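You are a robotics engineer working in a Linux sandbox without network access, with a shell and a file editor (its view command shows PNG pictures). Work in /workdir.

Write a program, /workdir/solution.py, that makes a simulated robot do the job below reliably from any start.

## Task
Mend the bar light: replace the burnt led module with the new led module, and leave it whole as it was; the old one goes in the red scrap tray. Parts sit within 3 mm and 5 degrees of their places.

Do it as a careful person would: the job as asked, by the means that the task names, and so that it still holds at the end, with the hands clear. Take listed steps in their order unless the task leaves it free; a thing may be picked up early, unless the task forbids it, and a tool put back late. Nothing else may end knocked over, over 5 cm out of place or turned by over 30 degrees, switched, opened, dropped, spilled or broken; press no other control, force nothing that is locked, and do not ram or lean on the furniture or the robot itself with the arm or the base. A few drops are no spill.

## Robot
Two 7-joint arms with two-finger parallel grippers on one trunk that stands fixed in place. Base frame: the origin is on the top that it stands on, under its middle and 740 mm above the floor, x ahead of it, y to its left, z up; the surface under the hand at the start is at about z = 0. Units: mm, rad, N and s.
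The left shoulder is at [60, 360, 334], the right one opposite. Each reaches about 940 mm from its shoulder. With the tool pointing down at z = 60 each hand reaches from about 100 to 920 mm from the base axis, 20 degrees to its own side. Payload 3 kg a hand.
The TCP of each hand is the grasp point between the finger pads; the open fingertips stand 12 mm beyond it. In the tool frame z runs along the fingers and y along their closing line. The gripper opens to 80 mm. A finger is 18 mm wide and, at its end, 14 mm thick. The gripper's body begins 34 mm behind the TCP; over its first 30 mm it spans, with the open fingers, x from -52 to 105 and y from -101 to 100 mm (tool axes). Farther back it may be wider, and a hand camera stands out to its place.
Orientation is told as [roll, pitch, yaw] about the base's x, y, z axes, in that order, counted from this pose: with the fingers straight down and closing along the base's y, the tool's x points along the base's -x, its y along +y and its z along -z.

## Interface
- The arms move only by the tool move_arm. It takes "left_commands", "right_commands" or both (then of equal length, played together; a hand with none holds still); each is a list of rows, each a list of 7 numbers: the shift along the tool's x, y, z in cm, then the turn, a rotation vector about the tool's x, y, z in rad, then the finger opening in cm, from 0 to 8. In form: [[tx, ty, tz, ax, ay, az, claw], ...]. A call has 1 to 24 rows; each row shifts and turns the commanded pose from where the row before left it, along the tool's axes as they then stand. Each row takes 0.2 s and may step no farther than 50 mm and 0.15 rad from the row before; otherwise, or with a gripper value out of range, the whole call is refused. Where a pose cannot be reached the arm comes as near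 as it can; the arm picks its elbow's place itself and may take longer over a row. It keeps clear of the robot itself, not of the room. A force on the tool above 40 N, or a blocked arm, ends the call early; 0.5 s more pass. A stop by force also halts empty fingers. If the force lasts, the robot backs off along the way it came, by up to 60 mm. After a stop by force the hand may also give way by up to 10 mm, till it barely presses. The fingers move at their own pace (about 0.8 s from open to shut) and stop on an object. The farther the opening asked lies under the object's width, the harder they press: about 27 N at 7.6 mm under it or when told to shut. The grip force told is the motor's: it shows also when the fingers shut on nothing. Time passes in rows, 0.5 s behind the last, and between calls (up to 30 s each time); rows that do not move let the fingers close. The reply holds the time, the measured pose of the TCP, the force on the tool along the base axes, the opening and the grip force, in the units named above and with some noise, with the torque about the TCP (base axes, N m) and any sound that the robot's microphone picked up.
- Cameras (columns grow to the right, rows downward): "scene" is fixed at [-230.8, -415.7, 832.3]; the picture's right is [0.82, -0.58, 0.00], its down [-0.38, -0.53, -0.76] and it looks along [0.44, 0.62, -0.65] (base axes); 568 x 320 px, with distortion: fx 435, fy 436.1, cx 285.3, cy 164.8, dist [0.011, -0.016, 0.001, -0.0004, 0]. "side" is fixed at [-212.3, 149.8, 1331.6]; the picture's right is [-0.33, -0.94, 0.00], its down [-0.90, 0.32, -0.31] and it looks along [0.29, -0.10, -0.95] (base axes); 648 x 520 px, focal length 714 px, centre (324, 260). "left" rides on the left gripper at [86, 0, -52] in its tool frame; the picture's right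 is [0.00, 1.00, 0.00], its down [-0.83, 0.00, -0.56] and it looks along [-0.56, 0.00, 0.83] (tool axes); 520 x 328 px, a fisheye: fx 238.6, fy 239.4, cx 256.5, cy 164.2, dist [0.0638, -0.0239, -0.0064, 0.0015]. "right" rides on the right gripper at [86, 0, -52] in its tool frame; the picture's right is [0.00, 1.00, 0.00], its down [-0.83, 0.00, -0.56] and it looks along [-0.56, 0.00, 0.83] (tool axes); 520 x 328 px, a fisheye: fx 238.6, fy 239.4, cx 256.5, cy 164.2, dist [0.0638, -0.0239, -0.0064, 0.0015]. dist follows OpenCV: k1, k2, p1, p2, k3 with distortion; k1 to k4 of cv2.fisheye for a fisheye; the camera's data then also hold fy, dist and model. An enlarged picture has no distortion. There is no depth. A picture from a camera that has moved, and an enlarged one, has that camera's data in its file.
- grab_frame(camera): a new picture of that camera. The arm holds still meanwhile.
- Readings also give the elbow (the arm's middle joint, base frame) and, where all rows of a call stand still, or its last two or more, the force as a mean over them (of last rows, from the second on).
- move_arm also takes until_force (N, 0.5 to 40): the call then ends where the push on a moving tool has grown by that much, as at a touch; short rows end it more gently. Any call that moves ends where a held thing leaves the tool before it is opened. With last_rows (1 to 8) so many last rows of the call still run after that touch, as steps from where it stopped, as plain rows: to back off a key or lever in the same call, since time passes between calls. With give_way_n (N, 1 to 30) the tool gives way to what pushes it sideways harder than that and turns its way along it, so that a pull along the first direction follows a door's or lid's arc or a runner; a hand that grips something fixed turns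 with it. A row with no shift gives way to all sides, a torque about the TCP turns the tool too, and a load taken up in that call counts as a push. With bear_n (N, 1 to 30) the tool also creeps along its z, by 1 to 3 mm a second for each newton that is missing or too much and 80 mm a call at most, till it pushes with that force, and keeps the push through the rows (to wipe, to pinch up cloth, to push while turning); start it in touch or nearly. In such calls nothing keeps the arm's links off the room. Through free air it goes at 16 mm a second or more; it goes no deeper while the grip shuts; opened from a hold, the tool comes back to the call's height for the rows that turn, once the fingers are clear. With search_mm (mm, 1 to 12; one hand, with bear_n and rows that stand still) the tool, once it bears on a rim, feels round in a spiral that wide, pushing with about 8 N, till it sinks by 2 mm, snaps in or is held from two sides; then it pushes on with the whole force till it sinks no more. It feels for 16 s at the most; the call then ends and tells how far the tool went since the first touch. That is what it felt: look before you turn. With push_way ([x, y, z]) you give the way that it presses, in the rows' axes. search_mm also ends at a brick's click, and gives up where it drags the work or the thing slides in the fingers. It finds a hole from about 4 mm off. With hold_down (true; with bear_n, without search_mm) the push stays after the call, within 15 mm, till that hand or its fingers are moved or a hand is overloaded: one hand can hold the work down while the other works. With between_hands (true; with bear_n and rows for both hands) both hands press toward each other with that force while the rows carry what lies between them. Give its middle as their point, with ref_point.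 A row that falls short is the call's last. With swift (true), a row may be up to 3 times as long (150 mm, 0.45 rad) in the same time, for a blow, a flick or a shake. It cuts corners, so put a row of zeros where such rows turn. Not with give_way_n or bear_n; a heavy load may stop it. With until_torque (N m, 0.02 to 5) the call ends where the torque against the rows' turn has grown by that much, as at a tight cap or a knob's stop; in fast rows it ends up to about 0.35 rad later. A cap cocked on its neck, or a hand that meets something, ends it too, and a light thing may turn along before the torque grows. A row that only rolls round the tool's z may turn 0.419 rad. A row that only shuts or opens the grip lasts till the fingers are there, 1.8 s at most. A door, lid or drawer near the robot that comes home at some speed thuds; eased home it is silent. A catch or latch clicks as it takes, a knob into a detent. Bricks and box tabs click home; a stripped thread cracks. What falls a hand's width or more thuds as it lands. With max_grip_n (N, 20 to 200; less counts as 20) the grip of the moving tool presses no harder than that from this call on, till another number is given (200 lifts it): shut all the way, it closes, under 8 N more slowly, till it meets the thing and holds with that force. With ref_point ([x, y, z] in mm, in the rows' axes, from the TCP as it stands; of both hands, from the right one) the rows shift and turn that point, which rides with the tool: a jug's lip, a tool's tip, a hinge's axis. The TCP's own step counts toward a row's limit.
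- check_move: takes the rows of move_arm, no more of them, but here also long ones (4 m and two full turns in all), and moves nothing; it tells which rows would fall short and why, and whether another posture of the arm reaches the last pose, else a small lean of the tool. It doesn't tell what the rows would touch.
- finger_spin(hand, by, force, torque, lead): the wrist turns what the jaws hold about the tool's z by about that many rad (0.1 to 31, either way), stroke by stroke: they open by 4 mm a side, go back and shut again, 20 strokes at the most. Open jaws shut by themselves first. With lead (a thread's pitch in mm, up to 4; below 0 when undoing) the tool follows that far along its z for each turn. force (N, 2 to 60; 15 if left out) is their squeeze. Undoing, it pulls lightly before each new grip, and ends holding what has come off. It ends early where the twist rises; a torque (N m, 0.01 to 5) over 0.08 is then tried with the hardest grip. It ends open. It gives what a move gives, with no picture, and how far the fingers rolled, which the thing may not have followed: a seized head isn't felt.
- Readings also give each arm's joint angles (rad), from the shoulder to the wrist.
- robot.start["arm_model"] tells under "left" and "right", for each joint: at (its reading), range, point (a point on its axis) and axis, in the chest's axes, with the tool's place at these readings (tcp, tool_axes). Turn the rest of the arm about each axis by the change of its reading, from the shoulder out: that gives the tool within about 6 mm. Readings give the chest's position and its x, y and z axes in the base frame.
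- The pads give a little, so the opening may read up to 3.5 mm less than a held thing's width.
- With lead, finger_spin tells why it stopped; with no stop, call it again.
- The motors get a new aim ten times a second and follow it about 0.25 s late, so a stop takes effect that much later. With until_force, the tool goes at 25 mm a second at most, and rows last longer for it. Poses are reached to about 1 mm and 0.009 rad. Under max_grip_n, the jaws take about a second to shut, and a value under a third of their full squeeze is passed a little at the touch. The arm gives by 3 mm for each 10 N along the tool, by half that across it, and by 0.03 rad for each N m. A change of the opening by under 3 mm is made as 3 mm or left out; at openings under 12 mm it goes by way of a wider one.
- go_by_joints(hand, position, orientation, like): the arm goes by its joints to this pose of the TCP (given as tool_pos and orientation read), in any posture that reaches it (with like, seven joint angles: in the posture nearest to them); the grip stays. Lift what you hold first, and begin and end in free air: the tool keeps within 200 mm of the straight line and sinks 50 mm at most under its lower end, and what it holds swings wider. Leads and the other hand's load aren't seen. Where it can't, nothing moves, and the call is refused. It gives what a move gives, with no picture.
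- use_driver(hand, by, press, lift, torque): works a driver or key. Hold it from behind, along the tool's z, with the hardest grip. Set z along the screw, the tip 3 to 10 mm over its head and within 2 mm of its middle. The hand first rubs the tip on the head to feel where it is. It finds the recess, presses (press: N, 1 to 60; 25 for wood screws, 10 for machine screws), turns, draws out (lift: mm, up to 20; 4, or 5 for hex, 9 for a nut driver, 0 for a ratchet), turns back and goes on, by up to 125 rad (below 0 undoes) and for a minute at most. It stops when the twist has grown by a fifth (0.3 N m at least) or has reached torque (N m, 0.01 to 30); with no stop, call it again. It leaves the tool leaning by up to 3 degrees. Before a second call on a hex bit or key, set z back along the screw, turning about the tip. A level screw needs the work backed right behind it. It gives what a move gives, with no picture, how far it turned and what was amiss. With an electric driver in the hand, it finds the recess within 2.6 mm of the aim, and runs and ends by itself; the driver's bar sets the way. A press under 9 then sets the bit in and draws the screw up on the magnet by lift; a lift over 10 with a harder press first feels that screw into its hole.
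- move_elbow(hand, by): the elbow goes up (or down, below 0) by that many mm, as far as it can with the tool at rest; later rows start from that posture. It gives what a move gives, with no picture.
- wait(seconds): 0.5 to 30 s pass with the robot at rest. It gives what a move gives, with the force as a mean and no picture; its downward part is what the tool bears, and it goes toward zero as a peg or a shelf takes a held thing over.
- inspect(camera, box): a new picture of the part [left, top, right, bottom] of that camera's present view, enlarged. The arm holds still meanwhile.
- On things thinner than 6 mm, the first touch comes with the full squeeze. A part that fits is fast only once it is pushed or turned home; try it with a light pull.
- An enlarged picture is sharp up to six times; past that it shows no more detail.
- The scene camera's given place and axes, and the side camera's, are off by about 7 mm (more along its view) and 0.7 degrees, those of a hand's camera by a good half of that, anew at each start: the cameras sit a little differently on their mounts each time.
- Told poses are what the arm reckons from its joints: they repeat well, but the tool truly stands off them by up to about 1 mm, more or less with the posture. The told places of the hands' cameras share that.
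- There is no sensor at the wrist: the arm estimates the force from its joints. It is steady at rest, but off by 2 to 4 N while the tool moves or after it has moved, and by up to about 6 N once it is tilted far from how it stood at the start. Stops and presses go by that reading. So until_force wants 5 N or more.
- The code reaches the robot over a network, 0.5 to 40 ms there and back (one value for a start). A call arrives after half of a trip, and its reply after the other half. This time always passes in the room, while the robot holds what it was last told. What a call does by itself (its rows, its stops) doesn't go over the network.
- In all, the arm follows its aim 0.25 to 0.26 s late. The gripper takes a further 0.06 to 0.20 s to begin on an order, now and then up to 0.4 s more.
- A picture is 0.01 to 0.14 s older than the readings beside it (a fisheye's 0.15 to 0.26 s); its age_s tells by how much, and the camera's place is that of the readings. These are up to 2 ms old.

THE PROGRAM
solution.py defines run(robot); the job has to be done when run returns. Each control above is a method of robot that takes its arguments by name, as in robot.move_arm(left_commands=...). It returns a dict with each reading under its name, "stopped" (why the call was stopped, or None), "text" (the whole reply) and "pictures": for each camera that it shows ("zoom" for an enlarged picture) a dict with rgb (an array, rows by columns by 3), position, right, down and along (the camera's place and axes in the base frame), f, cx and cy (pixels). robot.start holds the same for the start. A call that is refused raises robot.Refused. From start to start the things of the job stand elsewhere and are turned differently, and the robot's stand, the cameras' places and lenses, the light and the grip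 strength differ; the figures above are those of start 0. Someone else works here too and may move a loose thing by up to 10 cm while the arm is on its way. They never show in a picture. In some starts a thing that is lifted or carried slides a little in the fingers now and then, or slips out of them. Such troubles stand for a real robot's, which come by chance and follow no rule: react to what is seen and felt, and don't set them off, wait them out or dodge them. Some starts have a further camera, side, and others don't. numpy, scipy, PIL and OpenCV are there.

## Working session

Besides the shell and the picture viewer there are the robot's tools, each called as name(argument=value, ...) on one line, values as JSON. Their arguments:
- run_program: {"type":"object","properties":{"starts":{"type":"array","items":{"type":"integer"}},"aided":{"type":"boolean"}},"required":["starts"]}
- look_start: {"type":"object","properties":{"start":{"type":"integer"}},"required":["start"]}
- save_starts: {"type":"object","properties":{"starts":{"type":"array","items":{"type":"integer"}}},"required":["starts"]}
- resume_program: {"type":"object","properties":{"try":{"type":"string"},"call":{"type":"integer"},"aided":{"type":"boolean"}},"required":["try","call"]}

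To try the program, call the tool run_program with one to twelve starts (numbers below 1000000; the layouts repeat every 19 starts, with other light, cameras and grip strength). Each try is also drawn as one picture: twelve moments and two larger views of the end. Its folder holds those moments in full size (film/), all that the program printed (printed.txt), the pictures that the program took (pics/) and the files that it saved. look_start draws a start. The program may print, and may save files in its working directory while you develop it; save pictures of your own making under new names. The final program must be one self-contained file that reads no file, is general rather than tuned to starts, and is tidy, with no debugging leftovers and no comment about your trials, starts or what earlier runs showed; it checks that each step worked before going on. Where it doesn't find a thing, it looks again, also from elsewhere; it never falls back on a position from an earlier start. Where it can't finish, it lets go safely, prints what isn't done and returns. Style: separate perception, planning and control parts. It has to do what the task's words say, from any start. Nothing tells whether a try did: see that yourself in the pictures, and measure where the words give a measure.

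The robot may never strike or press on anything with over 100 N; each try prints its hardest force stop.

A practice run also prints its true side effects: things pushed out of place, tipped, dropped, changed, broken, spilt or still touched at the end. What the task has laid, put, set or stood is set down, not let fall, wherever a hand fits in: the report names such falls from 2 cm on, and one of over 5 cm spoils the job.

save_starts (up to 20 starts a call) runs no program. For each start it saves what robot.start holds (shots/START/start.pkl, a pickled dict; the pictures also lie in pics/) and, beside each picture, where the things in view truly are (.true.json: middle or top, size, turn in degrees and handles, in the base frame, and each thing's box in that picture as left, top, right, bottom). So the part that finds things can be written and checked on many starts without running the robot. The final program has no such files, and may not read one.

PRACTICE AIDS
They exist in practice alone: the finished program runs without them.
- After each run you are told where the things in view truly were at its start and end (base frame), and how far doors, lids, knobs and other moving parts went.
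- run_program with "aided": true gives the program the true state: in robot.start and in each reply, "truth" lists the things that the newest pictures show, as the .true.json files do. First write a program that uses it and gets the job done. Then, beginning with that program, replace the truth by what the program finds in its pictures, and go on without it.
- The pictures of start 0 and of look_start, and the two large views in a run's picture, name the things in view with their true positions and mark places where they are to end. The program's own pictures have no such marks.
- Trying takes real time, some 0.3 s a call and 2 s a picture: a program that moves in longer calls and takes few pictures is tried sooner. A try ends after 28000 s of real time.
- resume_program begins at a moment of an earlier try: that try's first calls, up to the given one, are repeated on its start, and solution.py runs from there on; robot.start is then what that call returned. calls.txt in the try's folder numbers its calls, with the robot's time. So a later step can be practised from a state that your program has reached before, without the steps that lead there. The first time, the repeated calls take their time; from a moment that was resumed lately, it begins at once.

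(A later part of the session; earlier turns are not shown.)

```bash
cd /workdir && cat src/d_control.py
```

```text
# ======================================================================
# Control
# ======================================================================

MAX_ROWS = 24
FREE_STEP = 40.0        # mm a row with empty fingers
CARRY_STEP = 25.0
TURN_STEP = 0.14
GENTLE_GRIP = 20
FULL_GRIP = 200


class Arm:
    """One arm: keeps track of the commanded pose and turns stances into rows."""

    def __init__(self, robot, name):
        self.robot, self.name = robot, name
        self.side = 1 if name == "left" else -1
        self.shoulder = np.array(robot.start["arm_model"][name]["point"][0][:2], float)
        self.sounds = ""
        self.held = None        # the Thing in the fingers
        self.grasp = None
        self.in_hand = None     # its pose in the tool's frame
        self.held_width = None
        self._read(robot.start)
        self.claw = min(80.0, self.opening)
        self.aim = self.tool.copy()
        self.stance = stance_of(self.tool)

    def _read(self, reply):
        roll, pitch, yaw = reply[self.name + "_orientation"]
        self.tool = frame_at(*reply[self.name + "_tool_pos"], yaw, pitch, roll) @ FINGERS_DOWN
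        self.opening = reply[self.name + "_opening"]
        self.joints = reply[self.name + "_joint angles"]
        self.stop = reply["stopped"] or ""
        self.sounds += " ".join(line for line in reply["text"].splitlines() if line.startswith("heard"))

    def _rows(self, stances):
        rows, last = [], self.aim
        for stance in stances:
            pose = tool_frame(stance)
            step = inverse(last) @ pose
            turn = Rotation.from_matrix(step[:3, :3]).as_rotvec()
            rows.append([*(step[:3, 3] / 10).tolist(), *turn.tolist(), self.claw / 10])
            last = pose
        return rows

    def _pieces(self, path, step, turn_step):
        stances, last = [], self.stance
        for goal in path:
            change = goal - last
            count = max(1, math.ceil(np.linalg.norm(change[:3]) / step),
                        math.ceil(np.linalg.norm(change[3:]) / turn_step))
            stances += [last + change * (i + 1) / count for i in range(count)]
            last = goal
        return stances

    def _take_measured_pose(self):
        stance = stance_of(self.tool)
        stance[3] = self.stance[3] + wrap(stance[3] - self.stance[3])
        self.aim, self.stance = self.tool.copy(), stance

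    def _send(self, stances, **options):
        """Plays the stances; tells whether the arm got through them."""
        reply = self.robot.move_arm(**{self.name + "_commands": self._rows(stances)}, **options)
        self._read(reply)
        first, last = self.stance, stances[-1]
        if reply["stopped"] is None and "out of reach" not in reply["text"]:
            self.aim, self.stance = tool_frame(last), last
            return True
        if np.allclose(first[[0, 1, 3, 4]], last[[0, 1, 3, 4]]) and "out of reach" not in reply["text"]:
            self.stance = raised(last, self.tool[2, 3] - last[2])
            self.aim = tool_frame(self.stance)
        else:
            turned = np.array([first[3]] + [s[3] for s in stances])
            nearest = np.argmin(abs(wrap(turned - stance_of(self.tool)[3])))
            self.stance = np.array([*first[:3], turned[nearest], 0.0])
            self._take_measured_pose()
        return False

    def _check_hold(self):
        """A part that has slipped out is lost from there, and the fingers let go of whatever they caught."""
        if self.held is not None and ("left the tool" in self.stop or self.opening < self.held_width - 4):
            part = self.held
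            part.pose, part.lost = self.tool @ self.in_hand, True
            self.release()
            raise Slipped(f"the {part.label} slipped out of the fingers")

    def _trim_aim(self):
        """In free air the measured pose slowly corrects what is believed to be commanded."""
        error = inverse(self.aim) @ self.tool
        trim = np.eye(4)
        trim[:3, :3] = Rotation.from_rotvec(0.2 * Rotation.from_matrix(error[:3, :3]).as_rotvec()).as_matrix()
        trim[:3, 3] = 0.2 * error[:3, 3]
        self.aim = self.aim @ trim

    def refused_stances(self, path):
        """Asks the robot about a path; gives the stances on it that it would not get to."""
        coarseness = 1.0
        while len(stances := self._pieces(path, 40 * coarseness, 0.3 * coarseness)) > MAX_ROWS:
            coarseness *= 1.3
            if coarseness > 8:
                return [path[len(path) // 2]]
        try:
            text = self.robot.check_move(**{self.name + "_commands": self._rows(stances)})["text"]
        except self.robot.Refused:
            return [path[len(path) // 2]]
        short = re.search(r"would fall short: row (\d+)", text)
        if short is None:
            return []
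        return [stances[int(short[1]) - 1]] + stances[-1:] * ("no clear posture" in text)

    def take_posture(self, joints):
        """Swings the elbow round while the tool ends where it is; keeps the old posture if it can't."""
        x, y, z, yaw, pitch = self.stance.tolist()
        try:
            self._read(self.robot.go_by_joints(hand=self.name, position=[x, y, z],
                                               orientation=[0.0, pitch, wrap(yaw)], like=joints))
        except self.robot.Refused:
            return
        self.aim = tool_frame(self.stance)

    def follow(self, path, step=None, settle=0, free=True):
        """Goes along the stances of a path."""
        step = step or (CARRY_STEP if self.held else FREE_STEP)
        stances = self._pieces(path, step, TURN_STEP)
        stances += [stances[-1]] * settle
        for start in range(0, len(stances), MAX_ROWS):
            arrived = self._send(stances[start:start + MAX_ROWS])
            self._check_hold()
            if not arrived:
                raise (Bumped if self.stop else Unreachable)(f"the {self.name} arm was stopped on its way")
        if free:
            self._trim_aim()

    def lower(self, height, force, step=2.0):
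        """Sinks to that height or until it bears on something; tells whether it touched."""
        stances = self._pieces([raised(self.stance, height - self.stance[2])], step, TURN_STEP)
        for start in range(0, len(stances), MAX_ROWS):
            arrived = self._send(stances[start:start + MAX_ROWS], until_force=force)
            self._check_hold()
            if not arrived:
                return True
        return False

    def feel_in(self, force, radius):
        """Bears the held part straight down and feels round till it sinks."""
        rows = {self.name + "_commands": [[0.0] * 6 + [self.claw / 10]] * 2}
        self._read(self.robot.move_arm(**rows, bear_n=force, search_mm=radius, push_way=(-self.tool[2, :3]).tolist()))
        self._take_measured_pose()
        self._check_hold()

    def set_claw(self, opening, **options):
        self.claw = opening
        self._send([self.stance] * 2, **options)

    def close(self):
        """Meets the part gently, then holds it with the full grip."""
        self.set_claw(0.0, max_grip_n=GENTLE_GRIP)
        self.set_claw(0.0, max_grip_n=FULL_GRIP)

    def hold(self, part, grasp):
        self.held, self.grasp, self.in_hand, self.held_width = part, grasp, grasp.in_hand, self.opening
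        part.seated, part.carried = False, True

    def release(self):
        self.held.carried = False
        self.held = self.in_hand = None
        self.set_claw(self.grasp.opening)

    def heard(self):
        sounds, self.sounds = self.sounds, ""
        return sounds
```

```bash
cd /workdir && cat src/e_task.py
```

```text
# ======================================================================
# The job
# ======================================================================

SAFE_HEIGHT = 400.0
CLEAR_HEIGHT = 110.0    # the hand and its load pass over all the things of the job
PARKED_JOINTS = [0.0, -0.5, -0.9, 2.2, -0.4, 1.3, 0.1]
GUARD_FORCE = 10.0
SNAP_FORCE = 30.0
SEAT_TOLERANCE = 3.0    # a part that misses its pins or peg stays 6 mm high or more
GROUND_TOLERANCE = 9.0
DISPLACED = 8.0
REGRIPS = (4.0, -1.5, 5.5, 3.0)
SEARCH_RADIUS = 4.0
PLACING_TRIES = 5
MAX_STEPS = 30


class Job:

    def __init__(self, robot):
        self.arms = [Arm(robot, "right"), Arm(robot, "left")]
        self.bench = Bench()
        mat = Mat(self.bench)
        self.eyes = Eyes(robot, self.bench, mat)
        self.planner = Planner(self.bench, mat, self.arms)
        self.working = None
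        self.surveyed = False
        self.dragged = np.zeros(2)
        self.comfort = 4.0      # the least reach to spare at the light's seats

    # ---- getting about

    def go(self, arm, goal, then=(), settle=0):
        path = self.planner.route(arm, goal, then)
        if path is None:
            raise Unreachable(f"the {arm.name} arm finds no way to {np.round(goal[:3])}")
        arm.follow(path, settle=settle)

    def rise(self, arm):
        if arm.stance[2] < CLEAR_HEIGHT:
            with suppress(Unreachable):
                self.go(arm, raised(arm.stance, CLEAR_HEIGHT - arm.stance[2]))

    def park(self, arm):
        """Out to the side, with the shoulder turned so that it leaves the other arm most room."""
        self.go(arm, np.array([300, arm.side * 760, SAFE_HEIGHT, arm.side * 0.8, 0]))
        if abs(arm.joints[0] - PARKED_JOINTS[0]) > 0.3:
            arm.take_posture(PARKED_JOINTS)

    def engage(self, arm):
        """Only one arm is over the mat at a time."""
        if self.working is not arm:
            self.park(self.working)
        self.working = arm

    def views_from(self, arm, stances):
        """Pictures from those of the stances that the arm gets to."""
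        for stance in stances:
            try:
                self.go(arm, stance, settle=2)
            except Unreachable:
                continue
            yield self.eyes.look(arm)

    # ---- finding things

    def survey(self):
        """Finds the things of the job, and how each camera sits on its hand."""
        bench, seen = self.bench, []
        if self.working is None:
            for arm in self.arms:
                arm.follow([raised(arm.stance, SAFE_HEIGHT - arm.stance[2])])
            self.working = self.arms[-1]
        for arm in self.arms:
            self.engage(arm)
            views = list(self.views_from(arm, self.planner.survey_stances(arm)[:2]))
            for thing in (bench.leaflet, bench.housing):
                if not (views and self.eyes.locate(thing, views)) and thing.pose is None:
                    self.hunt(thing)
            seen = views + self.calibrate(arm) + seen
        self.eyes.locate(bench.leaflet, seen)
        for thing in (bench.tray, bench.spare):
            if not self.eyes.locate_among(thing, seen):
                self.hunt(thing)
        self.surveyed = True

    def calibrate(self, arm):
        for _ in range(3):
            self.engage(arm)
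            views = list(self.views_from(arm, self.planner.calibration_stances(arm)))
            if views and self.eyes.calibrate(arm, views):
                return views
            self.hunt(self.bench.housing)
        raise Trouble(f"the {arm.name} camera could not be calibrated")

    def hunt(self, thing):
        """Looks for a thing: first round its last place, then over the whole mat, with either arm."""
        first, thing.lost = self.working, True
        self.rise(first)
        for arm in [first] if first.held else sorted(self.arms, key=lambda arm: arm is not first):
            self.engage(arm)
            stances = self.planner.survey_stances(arm)
            if thing.pose is not None:
                stances = self.planner.lookouts(arm, thing.pose[:3, 3], 170, 3) + stances
            for view in self.views_from(arm, stances):
                if self.eyes.locate(thing, [view]):
                    if thing in self.bench.parts:
                        self.tell_height(arm, thing, view)
                    return
        raise Trouble(f"the {thing.label} was not found")

    def tell_height(self, arm, part, view):
        """A second view from another side shows what the part lies on."""
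        for second in islice(self.views_from(arm, self.planner.lookouts(arm, part.pose[:3, 3], 130, 2)[::-1]), 1):
            self.eyes.locate(part, [view, second])

    def sight(self, thing, views):
        """Adds one view to the other till a thing is well measured; it must be where it was believed to be."""
        believed, showing = thing.pose, []
        for view in views:
            fit = self.eyes.locate(thing, showing + [view])
            if fit:
                showing.append(view)
                if fit.doubt[:2].max() < 0.5 or drift(believed, thing.pose) > DISPLACED:
                    break
        if not showing:
            self.hunt(thing)
        if not showing or drift(believed, thing.pose) > DISPLACED:
            raise Trouble(f"the {thing.label} was not where it had been")

    def find_burnt(self):
        bench = self.bench
        for arm in sorted(self.arms, key=lambda arm: arm is not self.working):
            self.engage(arm)
            for view in self.views_from(arm, self.planner.lookouts(arm, bench.housing.pose[:3, 3], 130, 4)):
                slot = self.eyes.burnt_slot(view) if self.eyes.locate(bench.housing, [view]) else None
                if slot is not None:
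                    bench.burnt.seat = bench.spare.seat = module_seat(slot)
                    bench.move(bench.housing, bench.housing.pose)
                    return
        bench.housing.lost = True
        raise Trouble("the burnt module was not made out")

    def listen(self, arm):
        """The clip at the fingers snaps as it latches, and pops as it comes free."""
        clip = min(self.bench.clips, key=lambda clip: (not clip.carried) * math.dist(clip.pose[:3, 3], arm.tool[:3, 3]))
        for sound in re.findall("snap|pop", arm.heard()):
            clip.latched = sound == "snap"

    # ---- taking a part

    def grip(self, arm, part, grasp):
        """Closes the fingers on the part, by a last look from just above it; gives their stance."""
        self.engage(arm)
        if abs(arm.claw - grasp.opening) > 1:
            arm.set_claw(grasp.opening)
        target = self.planner.stance_for(arm, part.pose, grasp.in_hand)
        self.go(arm, raised(target, grasp.hover), then=[target], settle=2)
        self.sight(self.bench.housing if part.seated else part, [self.eyes.look(arm)])
        target = self.planner.stance_for(arm, part.pose, grasp.in_hand)
        arm.follow([raised(target, grasp.hover - 4)], settle=1)
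        if not (arm.lower(target[2], GUARD_FORCE) and arm.stance[2] > target[2] + 1.5):
            arm.close()
            self.listen(arm)
            if abs(arm.opening - grasp.span + 1) < 3:
                return target
        self.back_off(arm, grasp)
        self.planner.failures[arm, grasp] += 1
        (self.bench.housing if part.seated else part).lost = True
        raise Trouble(f"the fingers did not get hold of the {part.label}")

    def back_off(self, arm, grasp):
        if arm.claw != grasp.opening:
            arm.set_claw(grasp.opening)
        arm.follow([raised(arm.stance, grasp.hover)], step=7, settle=2)
        self.listen(arm)

    def regrip(self, arm, grasp, stance):
        arm.set_claw(grasp.opening)
        arm.follow([stance], step=2, settle=1, free=False)
        arm.close()
        self.listen(arm)

    def twist(self, arm, clip):
        start = arm.stance
        for turn in (0.02, 0.035):
            if clip.latched:
                arm.follow([start + [0, 0, 0.5, turn, 0], start + [0, 0, 1.0, -turn, 0], raised(start, 1.5)],
                           settle=1, free=False)
                self.listen(arm)

    def unlatch(self, arm, clip, grasp, target):
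        """A straight pull would lift the whole light; a slight twist frees the clip, at one height of grip or another."""
        self.twist(arm, clip)
        if not clip.latched:
            return
        for height in REGRIPS:
            self.regrip(arm, grasp, raised(target, height))
            self.twist(arm, clip)
            if not clip.latched:
                return self.regrip(arm, grasp, target)
        self.back_off(arm, grasp)
        self.planner.failures[arm, grasp] += 1
        raise Trouble("the end clip does not come off")

    def pick(self, arm, part, grasp):
        target = self.grip(arm, part, grasp)
        if part.latched:
            self.unlatch(arm, part, grasp, target)
        arm.hold(part, grasp)
        arm.follow([raised(target, 14)], step=3.5, free=False)
        arm.follow([raised(target, self.planner.hover_for(arm, target))], step=10, settle=2)
        self.eyes.measure_hold(arm, self.eyes.look(arm))

    def make_room(self):
        """Slides the light a little if it stands too near the robot for the hands to get at all of it."""
        housing = self.bench.housing
        shift = self.planner.better_shift(self.comfort, self.dragged)
        for arm, handle, grasp in () if shift is None else self.planner.drags(shift):
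            try:
                target = self.grip(arm, handle, grasp)
            except Unreachable:
                continue
            try:
                arm.follow([target + shift], step=3.0, free=False)
            finally:
                self.dragged += (arm.stance - target)[:2]
                self.bench.move(housing, frame_at(*(arm.stance - target)[:2]) @ housing.pose)
                self.back_off(arm, grasp)
            return self.sight(housing, [self.eyes.look(arm)])

    # ---- setting a part down

    def approach(self, arm, goal, pose):
        """Brings the held part over its goal, by a last look at both; gives the goal's pose as now seen."""
        planner, part = self.planner, arm.held
        anchor = {SEAT: self.bench.housing, SCRAP: self.bench.tray}.get(goal.kind)
        target = planner.stance_for(arm, pose, arm.in_hand)
        stances = planner.peeks(arm, target) if goal.kind == SEAT else [raised(target, planner.hover_for(arm, target))]
        measured = []

        def views():
            for view in self.views_from(arm, stances):
                measured.append(self.eyes.measure_hold(arm, view))
                yield view
            if not measured:
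                raise Unreachable(f"the {arm.name} arm does not reach the place for the {part.label}")

        if anchor is None:
            next(views())
            return pose
        offset = inverse(anchor.pose) @ pose
        self.sight(anchor, views())
        if goal.kind == SEAT and not any(measured):
            raise Trouble(f"it is not seen how the {part.label} sits in the fingers")
        return anchor.pose @ offset

    def set_down(self, arm, target, seating):
        """Lowers the held part; if it catches on the way into its seat, the hand feels for the way in."""
        self.go(arm, raised(target, self.planner.hover_for(arm, target)), then=[target], settle=1)
        highest = target[2] + (SEAT_TOLERANCE if seating else GROUND_TOLERANCE)
        arm.lower(target[2] - 0.5, GUARD_FORCE)
        if seating and arm.stance[2] > highest:
            arm.lower(target[2] - 0.5, GUARD_FORCE)
        if seating and arm.stance[2] > highest:
            arm.feel_in(GUARD_FORCE, SEARCH_RADIUS)
        if arm.stance[2] > highest:
            arm.follow([raised(arm.stance, 20)], step=5)
            raise Trouble(f"the {arm.held.label} came to rest too high")

    def latch(self, arm, height):
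        """Presses the held clip home; since the arm gives, it aims below the seat."""
        clip, target = arm.held, raised(arm.stance, height - arm.stance[2])
        for depth in (5.0, 7.0, 9.0, 11.0):
            stopped = not clip.latched and arm.lower(target[2] - depth, SNAP_FORCE, step=1.0)
            self.listen(arm)
            if stopped or clip.latched:
                break
        arm.follow([raised(target, -1.0)], step=2, free=False)
        self.listen(arm)
        if not clip.latched:
            arm.follow([raised(target, HOVER)], step=4)
            raise Trouble("the end clip did not snap in")

    def place(self, arm, goal):
        planner, part, grasp = self.planner, arm.held, arm.grasp
        places = planner.places(arm, part, goal, grasp, arm.in_hand, arm.stance)
        if not places:
            return False
        pose = places[0][1]
        try:
            pose = self.approach(arm, goal, pose)
            target = planner.stance_for(arm, pose, arm.in_hand)
            self.set_down(arm, target, goal.kind == SEAT)
        except Trouble as trouble:
            if arm.held and (isinstance(trouble, Unreachable) or goal.kind == ASIDE):
                planner.refusals[arm].append(planner.stance_for(arm, pose, arm.in_hand))
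            raise
        if goal.kind == SEAT and part.shape is CLIP:
            self.latch(arm, target[2])
        arm.release()
        part.pose, part.seated = pose, goal.kind == SEAT
        self.back_off(arm, grasp)
        self.confirm(arm, part)
        return True

    def confirm(self, arm, part):
        """Sees that the part lies where it was put; if not, it counts as lost."""
        bench = self.bench
        if not part.seated:
            part.lost = not self.eyes.locate(part, [self.eyes.look(arm)])
        elif not self.seen_in_seat(arm, part):
            part.seated, part.lost, bench.housing.lost = part.latched, not part.latched, True
            raise Trouble(f"the {part.label} is not seen in its seat")

    def seen_in_seat(self, arm, part):
        lookouts = self.planner.lookouts(arm, part.pose[:3, 3], 130, 2)
        return any(self.eyes.locate(self.bench.housing, [view]) and self.eyes.in_seat(part, [view])
                   for view in chain([self.eyes.look(arm)], self.views_from(arm, lookouts)))

    def deliver(self, arm, goal):
        """Tries the goal several times; tells whether the part got there."""
        for _ in range(PLACING_TRIES):
            try:
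                return self.place(arm, goal)
            except Trouble as trouble:
                if arm.held is None or isinstance(trouble, Bumped):
                    raise
                print("Once more:", trouble)
        return False

    def put_away(self, arm):
        """Frees the hand of a part that did not get to its goal."""
        part = arm.held
        self.planner.failures[arm, arm.grasp] += 1
        if not self.deliver(arm, Goal(ASIDE)):
            self.planner.forget_refusals()
            raise Trouble(f"there is no place to put the {part.label} down")
        part.lost = True

    # ---- the order of the work

    def next_move(self):
        """The part to be moved next and its goal, or None when all is done."""
        bench = self.bench
        in_the_way = [] if bench.cover.seated and bench.spare.seated else bench.clips + [bench.cover] * (not bench.spare.seated)
        for part in in_the_way:
            if bench.on_light(part):
                return part, Goal(ASIDE)
        if bench.burnt.seat is None:
            self.find_burnt()
        if not bench.in_tray(bench.burnt):
            return bench.burnt, Goal(SCRAP)
        for part in (bench.spare, bench.cover, *bench.clips):
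            if not bench.fixed(part):
                return part, Goal(SEAT)
        return None

    def transfer(self, part, goal):
        """Moves the part to its goal, or at least on its way; tells whether there was a way to try."""
        tried = False
        for arm, grasp, stage in self.planner.transfers(part, goal, self.working):
            tried = True
            try:
                self.pick(arm, part, grasp)
            except Unreachable:
                if arm.held is None:
                    self.planner.refusals[arm].append(self.planner.stance_for(arm, part.pose, grasp.in_hand))
                    continue
            if self.deliver(arm, stage) and stage is goal:
                self.planner.forget_refusals()
            break
        return tried

    def clear_the_way(self, part):
        """With no way to move the part, the arms start afresh, its nearest neighbour goes and it is looked at anew."""
        self.park(self.working)
        self.planner.forget_refusals()
        self.comfort += 6.0
        part.lost = not part.seated
        for neighbour in self.planner.neighbours(part):
            if self.transfer(neighbour, Goal(ASIDE)):
                break
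        raise Trouble(f"neither arm could move the {part.label}")

    def step(self):
        """Does the next thing that is to be done; tells whether the job is finished."""
        if not self.surveyed:
            self.survey()
        if self.working.held:
            self.put_away(self.working)
        for thing in self.bench.loose:
            if thing.lost:
                self.hunt(thing)
        move = self.next_move()
        if move is not None:
            self.make_room()
            if not self.transfer(*move):
                self.clear_the_way(move[0])
        return move is None

    def mend(self):
        for _ in range(MAX_STEPS):
            try:
                if self.step():
                    return
            except Trouble as trouble:
                print("Setback:", trouble)
                for thing in self.bench.loose if isinstance(trouble, Bumped) and self.surveyed else ():
                    thing.lost = True

    def leave(self):
        """Sets down whatever is still held and takes the hand away."""
        arm = self.working
        if arm is None:
            return
        with suppress(Trouble):
            if arm.held:
                self.put_away(arm)
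        with suppress(Trouble):
            if arm.held:
                arm.lower(arm.grasp.shape.grip_height, GUARD_FORCE)
                arm.release()
        with suppress(Trouble):
            self.rise(arm)
            self.planner.forget_refusals()
            self.park(arm)

    def left_undone(self):
        bench = self.bench
        undone = [] if bench.in_tray(bench.burnt) else ["the burnt module is not in the scrap tray"]
        return undone + [f"the {part.label} is not fitted" for part in (bench.spare, bench.cover, *bench.clips)
                         if not bench.fixed(part)]


def run(robot):
    job = Job(robot)
    try:
        job.mend()
        job.leave()
    except robot.Refused as refusal:
        print("The robot refused a call:", refusal)
    undone = job.left_undone()
    print("Not done: " + "; ".join(undone) if undone else "The bar light is mended.")
```

```bash
cd /workdir && sed -n 312,332p src/c_plan.py; sed -n 1,330p src/b_vision.py
```

```text
        return None

    # ---- where to look from

    def survey_stances(self, arm):
        spots = [(330, 330, 2.1), (230, 60, 1.6), (300, -150, 1.7), (380, 420, 1.6), (300, 0, 2.6), (200, -60, 0.3)]
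        return [self.for_arm(arm, [x, arm.side * y, 300, -arm.side * yaw, 0]) for x, y, yaw in spots]

    def stances_facing(self, arm, point, height):
        """Stances at that height, all round a point, from which the camera has it in plain view."""
        yaws = np.arange(-12, 12) * math.pi / 12
        for slope in (0.6, 0.85, 1.1):
            back = (height + 52 - point[2]) * slope - 86
            stances = self.for_arm(arm, np.stack(np.broadcast_arrays(
                point[0] - back * np.cos(yaws), point[1] - back * np.sin(yaws), height, yaws, 0.0), axis=-1))
            stances = stances[(self.hand_room(hand_slabs(80), stances) > TRAVEL_GAP + 10)
                              & (self.reach_margin(arm, stances) > 10)]
            if len(stances):
                break
        return stances



# ======================================================================
# Perception
# ======================================================================
# Each thing is sketched as a few prisms of one colour.  It is found by
# matching their footprints in a plan view, then measured by fitting their
# outlines to the edges in the pictures.

CELL = 3.0
MAP_X, MAP_Y = np.arange(-60, 570, CELL), np.arange(-600, 601, CELL)
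EDGE_SPACING = 3.0
LENS_ANGLES = np.linspace(0, 1.3, 131)
LENS_RADIUS = 1.12          # the fisheye's picture is black beyond it
MAT_HUE = np.array([-0.30, -0.19])      # log red and log blue over green, against white
ROUNDING = 0.25             # by how much softened edges draw an outline in
VAGUE = 1.5                 # a measure with more doubt than this is not relied on
FEWEST_TO_KNOW = 30         # outline points by which a thing is known again in a new place
LONGEST_SLIDE = 15.0        # of a part in the fingers
PAD_THICKNESS = 9.5
PAD_TIP = 9.4
LED_RADIUS = 3.35
LED_PLACES = [(x, y) for x in (-11.0, 0.0, 11.0) for y in (-6.0, 6.0)]

# How far off an edge is looked for, in one round after the other.
REACHES = (6, 3, 1.5)
WIDE_REACHES = (12, 6, 3, 1.5)

# How far each of x, y, z, yaw, pitch and roll may be off what is believed.
ON_LEVEL = np.array([10, 10, 0, 0.1, 0, 0])
ANY_HEIGHT = np.array([10, 10, 8, 0.1, 0, 0])
IN_FINGERS = np.array([3, 0.5, 3, 0.005, 0.03, 0.005])
MOUNT_PLAY = np.array([3.5, 3.5, 7, 0.007, 0.007, 0.007])


def ramp(values, low, high):
    return np.clip((values - low) / (high - low), 0, 1)


@dataclass
class Patch:
    """A prism of one colour: the corners of its top, counter-clockwise, and how far it reaches down."""
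    colour: str
    corners: np.ndarray
    depth: float = 0.0
    weight: float = 1.0
    runs_on: bool = False       # beyond its last side, so that no edge is to be seen there

    def moved(self, pose, weight=1.0):
        return Patch(self.colour, apply(pose, self.corners), self.depth, weight)

    def outline(self, eye):
        """Points on the edge that the eye sees against the background, and the edge's direction at each."""
        points, directions = [], []
        sides = np.roll(self.corners, -1, axis=0) - self.corners
        for start, side in zip(self.corners, sides[:-1] if self.runs_on else sides):
            length = np.linalg.norm(side)
            count = max(1, round(length / EDGE_SPACING))
            facing = (eye - start)[:2] @ (side[1], -side[0]) > 0
            points.append(start - (0, 0, self.depth * facing) + np.outer((np.arange(count) + 0.5) / count, side))
            directions.append(np.tile(side / length, (count, 1)))
        return np.vstack(points), np.vstack(directions)


def box_patch(colour, length, width, top, depth=0.0, x=0.0, rounding=ROUNDING):
    corners = np.array([(-1, -1), (1, -1), (1, 1), (-1, 1)]) * (length / 2 - rounding, width / 2 - rounding) + (x, 0)
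    return Patch(colour, np.c_[corners, [top - rounding] * 4], max(0.0, depth - 2 * rounding))


def led_patches():
    angles = np.arange(8) * math.pi / 4
    ring = np.c_[np.cos(angles), np.sin(angles)] * LED_RADIUS / math.cos(math.pi / 8)
    return [Patch("yellow", np.c_[ring + place, [MODULE.height] * 8]) for place in LED_PLACES]


def pad_patches(opening):
    """The corner of each finger's black pad that faces the camera, in the tool's frame."""
    outer = opening / 2 + PAD_THICKNESS
    corner = np.array([(9, outer, -5), (9, outer, PAD_TIP), (9, outer - 9, PAD_TIP)])
    return [Patch("black", (corner * (1, side, 1))[::side], weight=3.0, runs_on=True) for side in (1, -1)]


def solid(pose, length, width, height, swell=-1.0):
    """A box that blocks the view: (the pose that takes the base frame to its own, lowest corner, highest corner)."""
    half = np.array([length / 2, width / 2, 0.0])
    return inverse(pose), -half - swell, half + (0, 0, height) + swell


def hand_solids(tool, opening):
    into, gap = inverse(tool), opening / 2
    solids = [(into, np.array([-60, -110, -80]), np.array([28, 110, -31]))]
    for side in (1, -1):
        for low, high in (((-11, gap - 1, -8), (11, gap + 16, 12)), ((-11, gap + 6, -40), (11, gap + 32, -4))):
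            corners = np.array([low, high]) * (1, side, 1)
            solids.append((into, corners.min(axis=0), corners.max(axis=0)))
    return solids


def hidden_by(solids, eye, points):
    """Tells for each point whether one of the solids is in the eye's way."""
    hidden = np.zeros(len(points), bool)
    for into, low, high in solids:
        origin = apply(into, eye)
        with np.errstate(divide="ignore", invalid="ignore"):
            rate = 1 / (apply(into, points) - origin)
            a, b = (low - origin) * rate, (high - origin) * rate
        hidden |= np.maximum(np.minimum(a, b).max(axis=1), 0) < np.minimum(np.maximum(a, b).min(axis=1), 1)
    return hidden


class Camera:
    """A hand camera: how it sits off its told place, and its colour cast."""

    def __init__(self):
        self.mount = np.eye(4)
        self.cast = np.zeros(2)
        self.calibrated = False

    @property
    def slack(self):
        """By how many pixels a right outline may miss its edge."""
        return 1.5 if self.calibrated else 4.0


class View:
    """One picture of a hand camera, split into the colours of the job."""

    def __init__(self, picture, camera, tool, opening):
        self.camera, self.tool, self.opening = camera, tool, opening
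        self.told = np.eye(4)
        self.told[:3] = np.column_stack([picture[key] for key in ("right", "down", "along", "position")])
        self.focal = np.array([picture["f"], picture.get("fy", picture["f"])])
        self.centre = np.array([picture["cx"], picture["cy"]])
        self.spread = LENS_ANGLES * np.polyval([*picture["dist"][::-1], 1.0], LENS_ANGLES ** 2)
        self.rgb = cv2.GaussianBlur(np.asarray(picture["rgb"], np.float32), (0, 0), 0.7)
        self.colours = self._split()
        self.hand = hand_solids(tool, opening)
        self.load = []

    def _split(self):
        logs = np.log(self.rgb + 6)
        hue = logs[..., ::2] - logs[..., 1:2]
        on_mat = (abs(hue - self.camera.cast - MAT_HUE) < 0.16).all(axis=-1)
        if on_mat.mean() > 0.05:
            self.camera.cast = np.median(hue[on_mat], axis=0) - MAT_HUE
        red, blue = np.moveaxis((hue - self.camera.cast).astype(np.float32), -1, 0)
        light = self.rgb[..., 1] / np.median(self.rgb[..., 1])
        strength, tint = np.hypot(red, blue), np.degrees(np.arctan2(-blue, red))

        def tinted(first, last, least):
            return ramp(-abs(2 * tint - first - last), first - last - 8, first - last + 8) * ramp(strength, least, least + 0.2)

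        off_mat = 1 - ramp(-red, 0.09, 0.19) * ramp(-blue, -0.02, 0.06) * ramp(light, 0.2, 0.3)
        return {"solid": off_mat, "grey": off_mat * ramp(-strength, -0.5, -0.38),
                "black": ramp(-light, -0.62, -0.47),
                "white": ramp(-strength, -0.22, -0.12) * ramp(light, 0.45, 0.65),
                "red": tinted(-20, 17, 0.22), "orange": tinted(17, 64, 0.22), "yellow": tinted(62, 110, 0.12)}

    @property
    def pose(self):
        return self.told @ self.camera.mount

    def project(self, points):
        local = apply(inverse(self.pose), points)
        radius = np.maximum(np.hypot(local[:, 0], local[:, 1]), 1e-9)
        spread = np.interp(np.arctan2(radius, local[:, 2]), LENS_ANGLES, self.spread)
        return self.centre + self.focal * local[:, :2] * (spread / radius)[:, None]

    def rays(self, pixels):
        """The lines of sight through these pixels, in the camera's frame."""
        flat = (pixels - self.centre) / self.focal
        spread = np.maximum(np.hypot(*flat.T), 1e-9)
        angle = np.interp(spread, self.spread, LENS_ANGLES)
        return np.c_[flat * (np.sin(angle) / spread)[:, None], np.cos(angle)]

    def shows(self, points, solids):
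        """Where the points are in the picture, and which of them are in plain view."""
        pixels = self.project(points)
        shown = ((np.hypot(*((pixels - self.centre) / self.focal).T) < LENS_RADIUS)
                 & (pixels > 3).all(axis=1) & (pixels < np.array(self.rgb.shape[1::-1]) - 4).all(axis=1))
        shown[shown] = ~hidden_by(solids, self.pose[:3, 3], points[shown])
        return pixels, shown

    @staticmethod
    def sample(image, pixels):
        return cv2.remap(image, pixels.astype(np.float32), None, cv2.INTER_LINEAR, borderMode=cv2.BORDER_REPLICATE)

    def plan(self, colour, z, solids):
        """A map of the plane at that height: 1 where it shows the colour, -1 where not, nan where it is unseen."""
        grid = np.stack(np.broadcast_arrays(MAP_X[:, None], MAP_Y, z), axis=-1)
        pixels, shown = self.shows(grid.reshape(-1, 3), self.hand + self.load + solids)
        share = self.sample(self.colours[colour], pixels.reshape(*grid.shape[:2], 2))
        return np.where(shown.reshape(share.shape), 2 * share - 1, np.nan)

    def edges_near(self, colour, pixels, normals, reach):
        """How far along each normal the colour ends (nan: not within reach), and whether it shows inside."""
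        limit = math.ceil(reach.max()) + 2
        steps = np.arange(-limit, limit + 0.1, 0.5)
        line = pixels[:, None] + normals[:, None] * steps[:, None]
        rgb, share = self.sample(self.rgb, line), self.sample(self.colours[colour], line)
        slope = np.linalg.norm(rgb[:, 5:-3] - rgb[:, 3:-5], axis=-1)
        steps = steps[4:-4]
        ending = np.maximum(0, share[:, :-8] - share[:, 8:] - 0.4)
        score = slope * ending * (1 - 0.5 * (steps / reach[:, None]) ** 2) * (abs(steps) <= reach[:, None])
        peak = slope * (abs(steps - steps[score.argmax(axis=1), None]) <= 1.5)
        peak = np.maximum(0, peak - 0.6 * peak.max(axis=1, keepdims=True))
        offsets = (peak * steps).sum(axis=1) / np.maximum(peak.sum(axis=1), 1e-9)
        inside = share[:, 2 * limit - int(2 * self.camera.slack) - 2:2 * limit - 1].max(axis=1) > 0.4
        return np.where(score.max(axis=1) > 0.5, offsets, np.nan), inside


@dataclass
class Matches:
    """Outline points of one colour in one view, and the edges that were found for them."""
    view: View
    colour: str
    points: np.ndarray
    directions: np.ndarray
    weights: np.ndarray
    rays: np.ndarray        # to the edges; nan where none was found
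    inside: np.ndarray      # whether the colour shows within the outline

    def misses(self, pose, mount):
        """By how many pixels each edge lies off the line through its point."""
        local = inverse(self.view.told @ mount) @ pose
        normals = np.cross(apply(local, self.points), self.directions @ local[:3, :3].T)
        return self.view.focal[0] * (normals * self.rays).sum(axis=1) / np.linalg.norm(normals, axis=1)


def match_outline(view, patches, pose, solids, reach):
    """Looks for the patches' outlines up to reach mm off where the pose puts them."""
    eye = view.pose[:3, 3]
    for colour in sorted({patch.colour for patch in patches}):
        own = [patch for patch in patches if patch.colour == colour]
        outlines = [patch.outline(apply(inverse(pose), eye)) for patch in own]
        points, directions = (np.vstack(column) for column in zip(*outlines))
        weights = np.concatenate([[patch.weight] * len(outline[0]) for patch, outline in zip(own, outlines)])
        pixels, shown = view.shows(apply(pose, points), solids)
        if shown.any():
            points, pixels = points[shown], pixels[shown]
            along = view.project(apply(pose, points + 0.5 * directions[shown])) - pixels
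            normals = along[:, ::-1] * (-1, 1) / np.maximum(np.hypot(*along.T), 1e-9)[:, None]
            span = np.clip(reach * view.focal[0] / np.linalg.norm(apply(pose, points) - eye, axis=1),
                           view.camera.slack + 1, 30)
            offsets, inside = view.edges_near(colour, pixels, normals, span)
            yield Matches(view, colour, points, directions[shown], weights[shown],
                          view.rays(pixels + normals * offsets[:, None]), inside)


@dataclass
class Fit:
    pose: np.ndarray
    doubt: np.ndarray       # what is left of the play in x, y, z, yaw, pitch and roll
    hits: int               # outline points that lie on an edge
    support: float          # their share among the points in view
    wrong: float            # the share of points that lack their colour, for the worst colour

    @property
    def sound(self):
        return self.hits >= 12 and self.support > 0.4 and self.wrong < 0.25

    @property
    def sure(self):
        return self.sound and self.support > 0.55 and self.doubt[:2].max() < VAGUE

    def held_to(self, pose):
        """The same fit, but left at the given pose along an axis that the views tell little about."""
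        back = apply(inverse(self.pose), pose[:3, 3])[:2] * (self.doubt[:2] >= VAGUE)
        return replace(self, pose=self.pose @ frame_at(*back))


def fit_outline(views, patches, guess, play, solids_at, reaches=REACHES, camera=None):
    """Moves the sketch from the guess onto the edges in the views; given a camera, finds its mount too."""
    play = np.concatenate([play, MOUNT_PLAY * (camera is not None)])
    free = play > 0

    def unpack(values):
        step = np.zeros(12)
        step[free] = values * play[free]
        return guess @ frame_at(*step[:6]), frame_at(*step[6:])

    def misses(values):
        pose, mount = unpack(values)
        return ([m.misses(pose, mount if camera else m.view.camera.mount) for m in matches]
                + [m.misses(m.view.tool, mount) for m in pads])

    def errors(values):
        return np.concatenate([values] + [np.nan_to_num(miss) * m.weights for m, miss in zip(matches + pads, misses(values))])

    values = np.zeros(free.sum())
    for reach in (*reaches, reaches[-1]):
        pose = unpack(values)[0]
        matches = [m for view in views for m in match_outline(view, patches, pose, solids_at(view, pose), reach)]
        pads = [m for view in views if camera and reach <= 3
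                for m in match_outline(view, pad_patches(view.opening), view.tool, [], reach)]
        solution = least_squares(errors, values, loss="cauchy", f_scale=max(1.0, reach / 1.5), xtol=1e-3, ftol=1e-4)
        values = solution.x
        if camera:
            camera.mount = unpack(values)[1]
    doubt = np.zeros(12)
    doubt[free] = play[free] * np.sqrt(np.diag(np.linalg.inv(solution.jac.T @ solution.jac + 1e-3 * np.eye(len(values)))))
    hits = sum(int((abs(miss) < m.view.camera.slack).sum()) for m, miss in zip(matches, misses(values)))
    return Fit(unpack(values)[0], doubt[:6], hits, hits / max(1, sum(len(m.points) for m in matches)),
               max(((~m.inside).sum() / (len(m.inside) + 12) for m in matches), default=1.0))


def footprint_kernel(outlines, yaw):
    """Weighs the inside of the outlines against a band round them."""
    half = int(max(np.hypot(*outline.T).max() for outline in outlines) / CELL) + 5
    inside = np.zeros((2 * half + 1, 2 * half + 1), np.uint8)
    for outline in outlines:
        corners = outline @ frame_at(yaw=yaw)[:2, :2].T / CELL
        corners -= 0.5 * np.sign(corners - corners.mean(axis=0))
        cv2.fillConvexPoly(inside, np.round((corners[:, ::-1] + half) * 16).astype(np.int32), 1, shift=4)
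    band = cv2.dilate(inside, np.ones((7, 7), np.uint8)) - inside
    return (inside / inside.sum() - band / band.sum()).astype(np.float32)


def search_plan(views, patches, z, solids):
    """The poses at that height at which the patches' footprints match best."""
    layers = {}
    for patch in patches:
        layers.setdefault((patch.colour, patch.corners[:, 2].min(), patch.depth), []).append(patch.corners[:, :2])
    plans = {}
    for colour, top, depth in layers:
        seen = [view.plan(colour, level, solids) for view in views for level in {z + top, z + top - depth}]
        plans[colour, top, depth] = np.nan_to_num(np.fmin.reduce(seen)).astype(np.float32)
    radius = max(np.hypot(*patch.corners[:, :2].T).max() for patch in patches)
    best, best_yaw = np.full((len(MAP_X), len(MAP_Y)), -np.inf), 0.0
    for yaw in np.linspace(0, 2 * math.pi, 2 * max(18, int(radius / 2.5)), endpoint=False):
```

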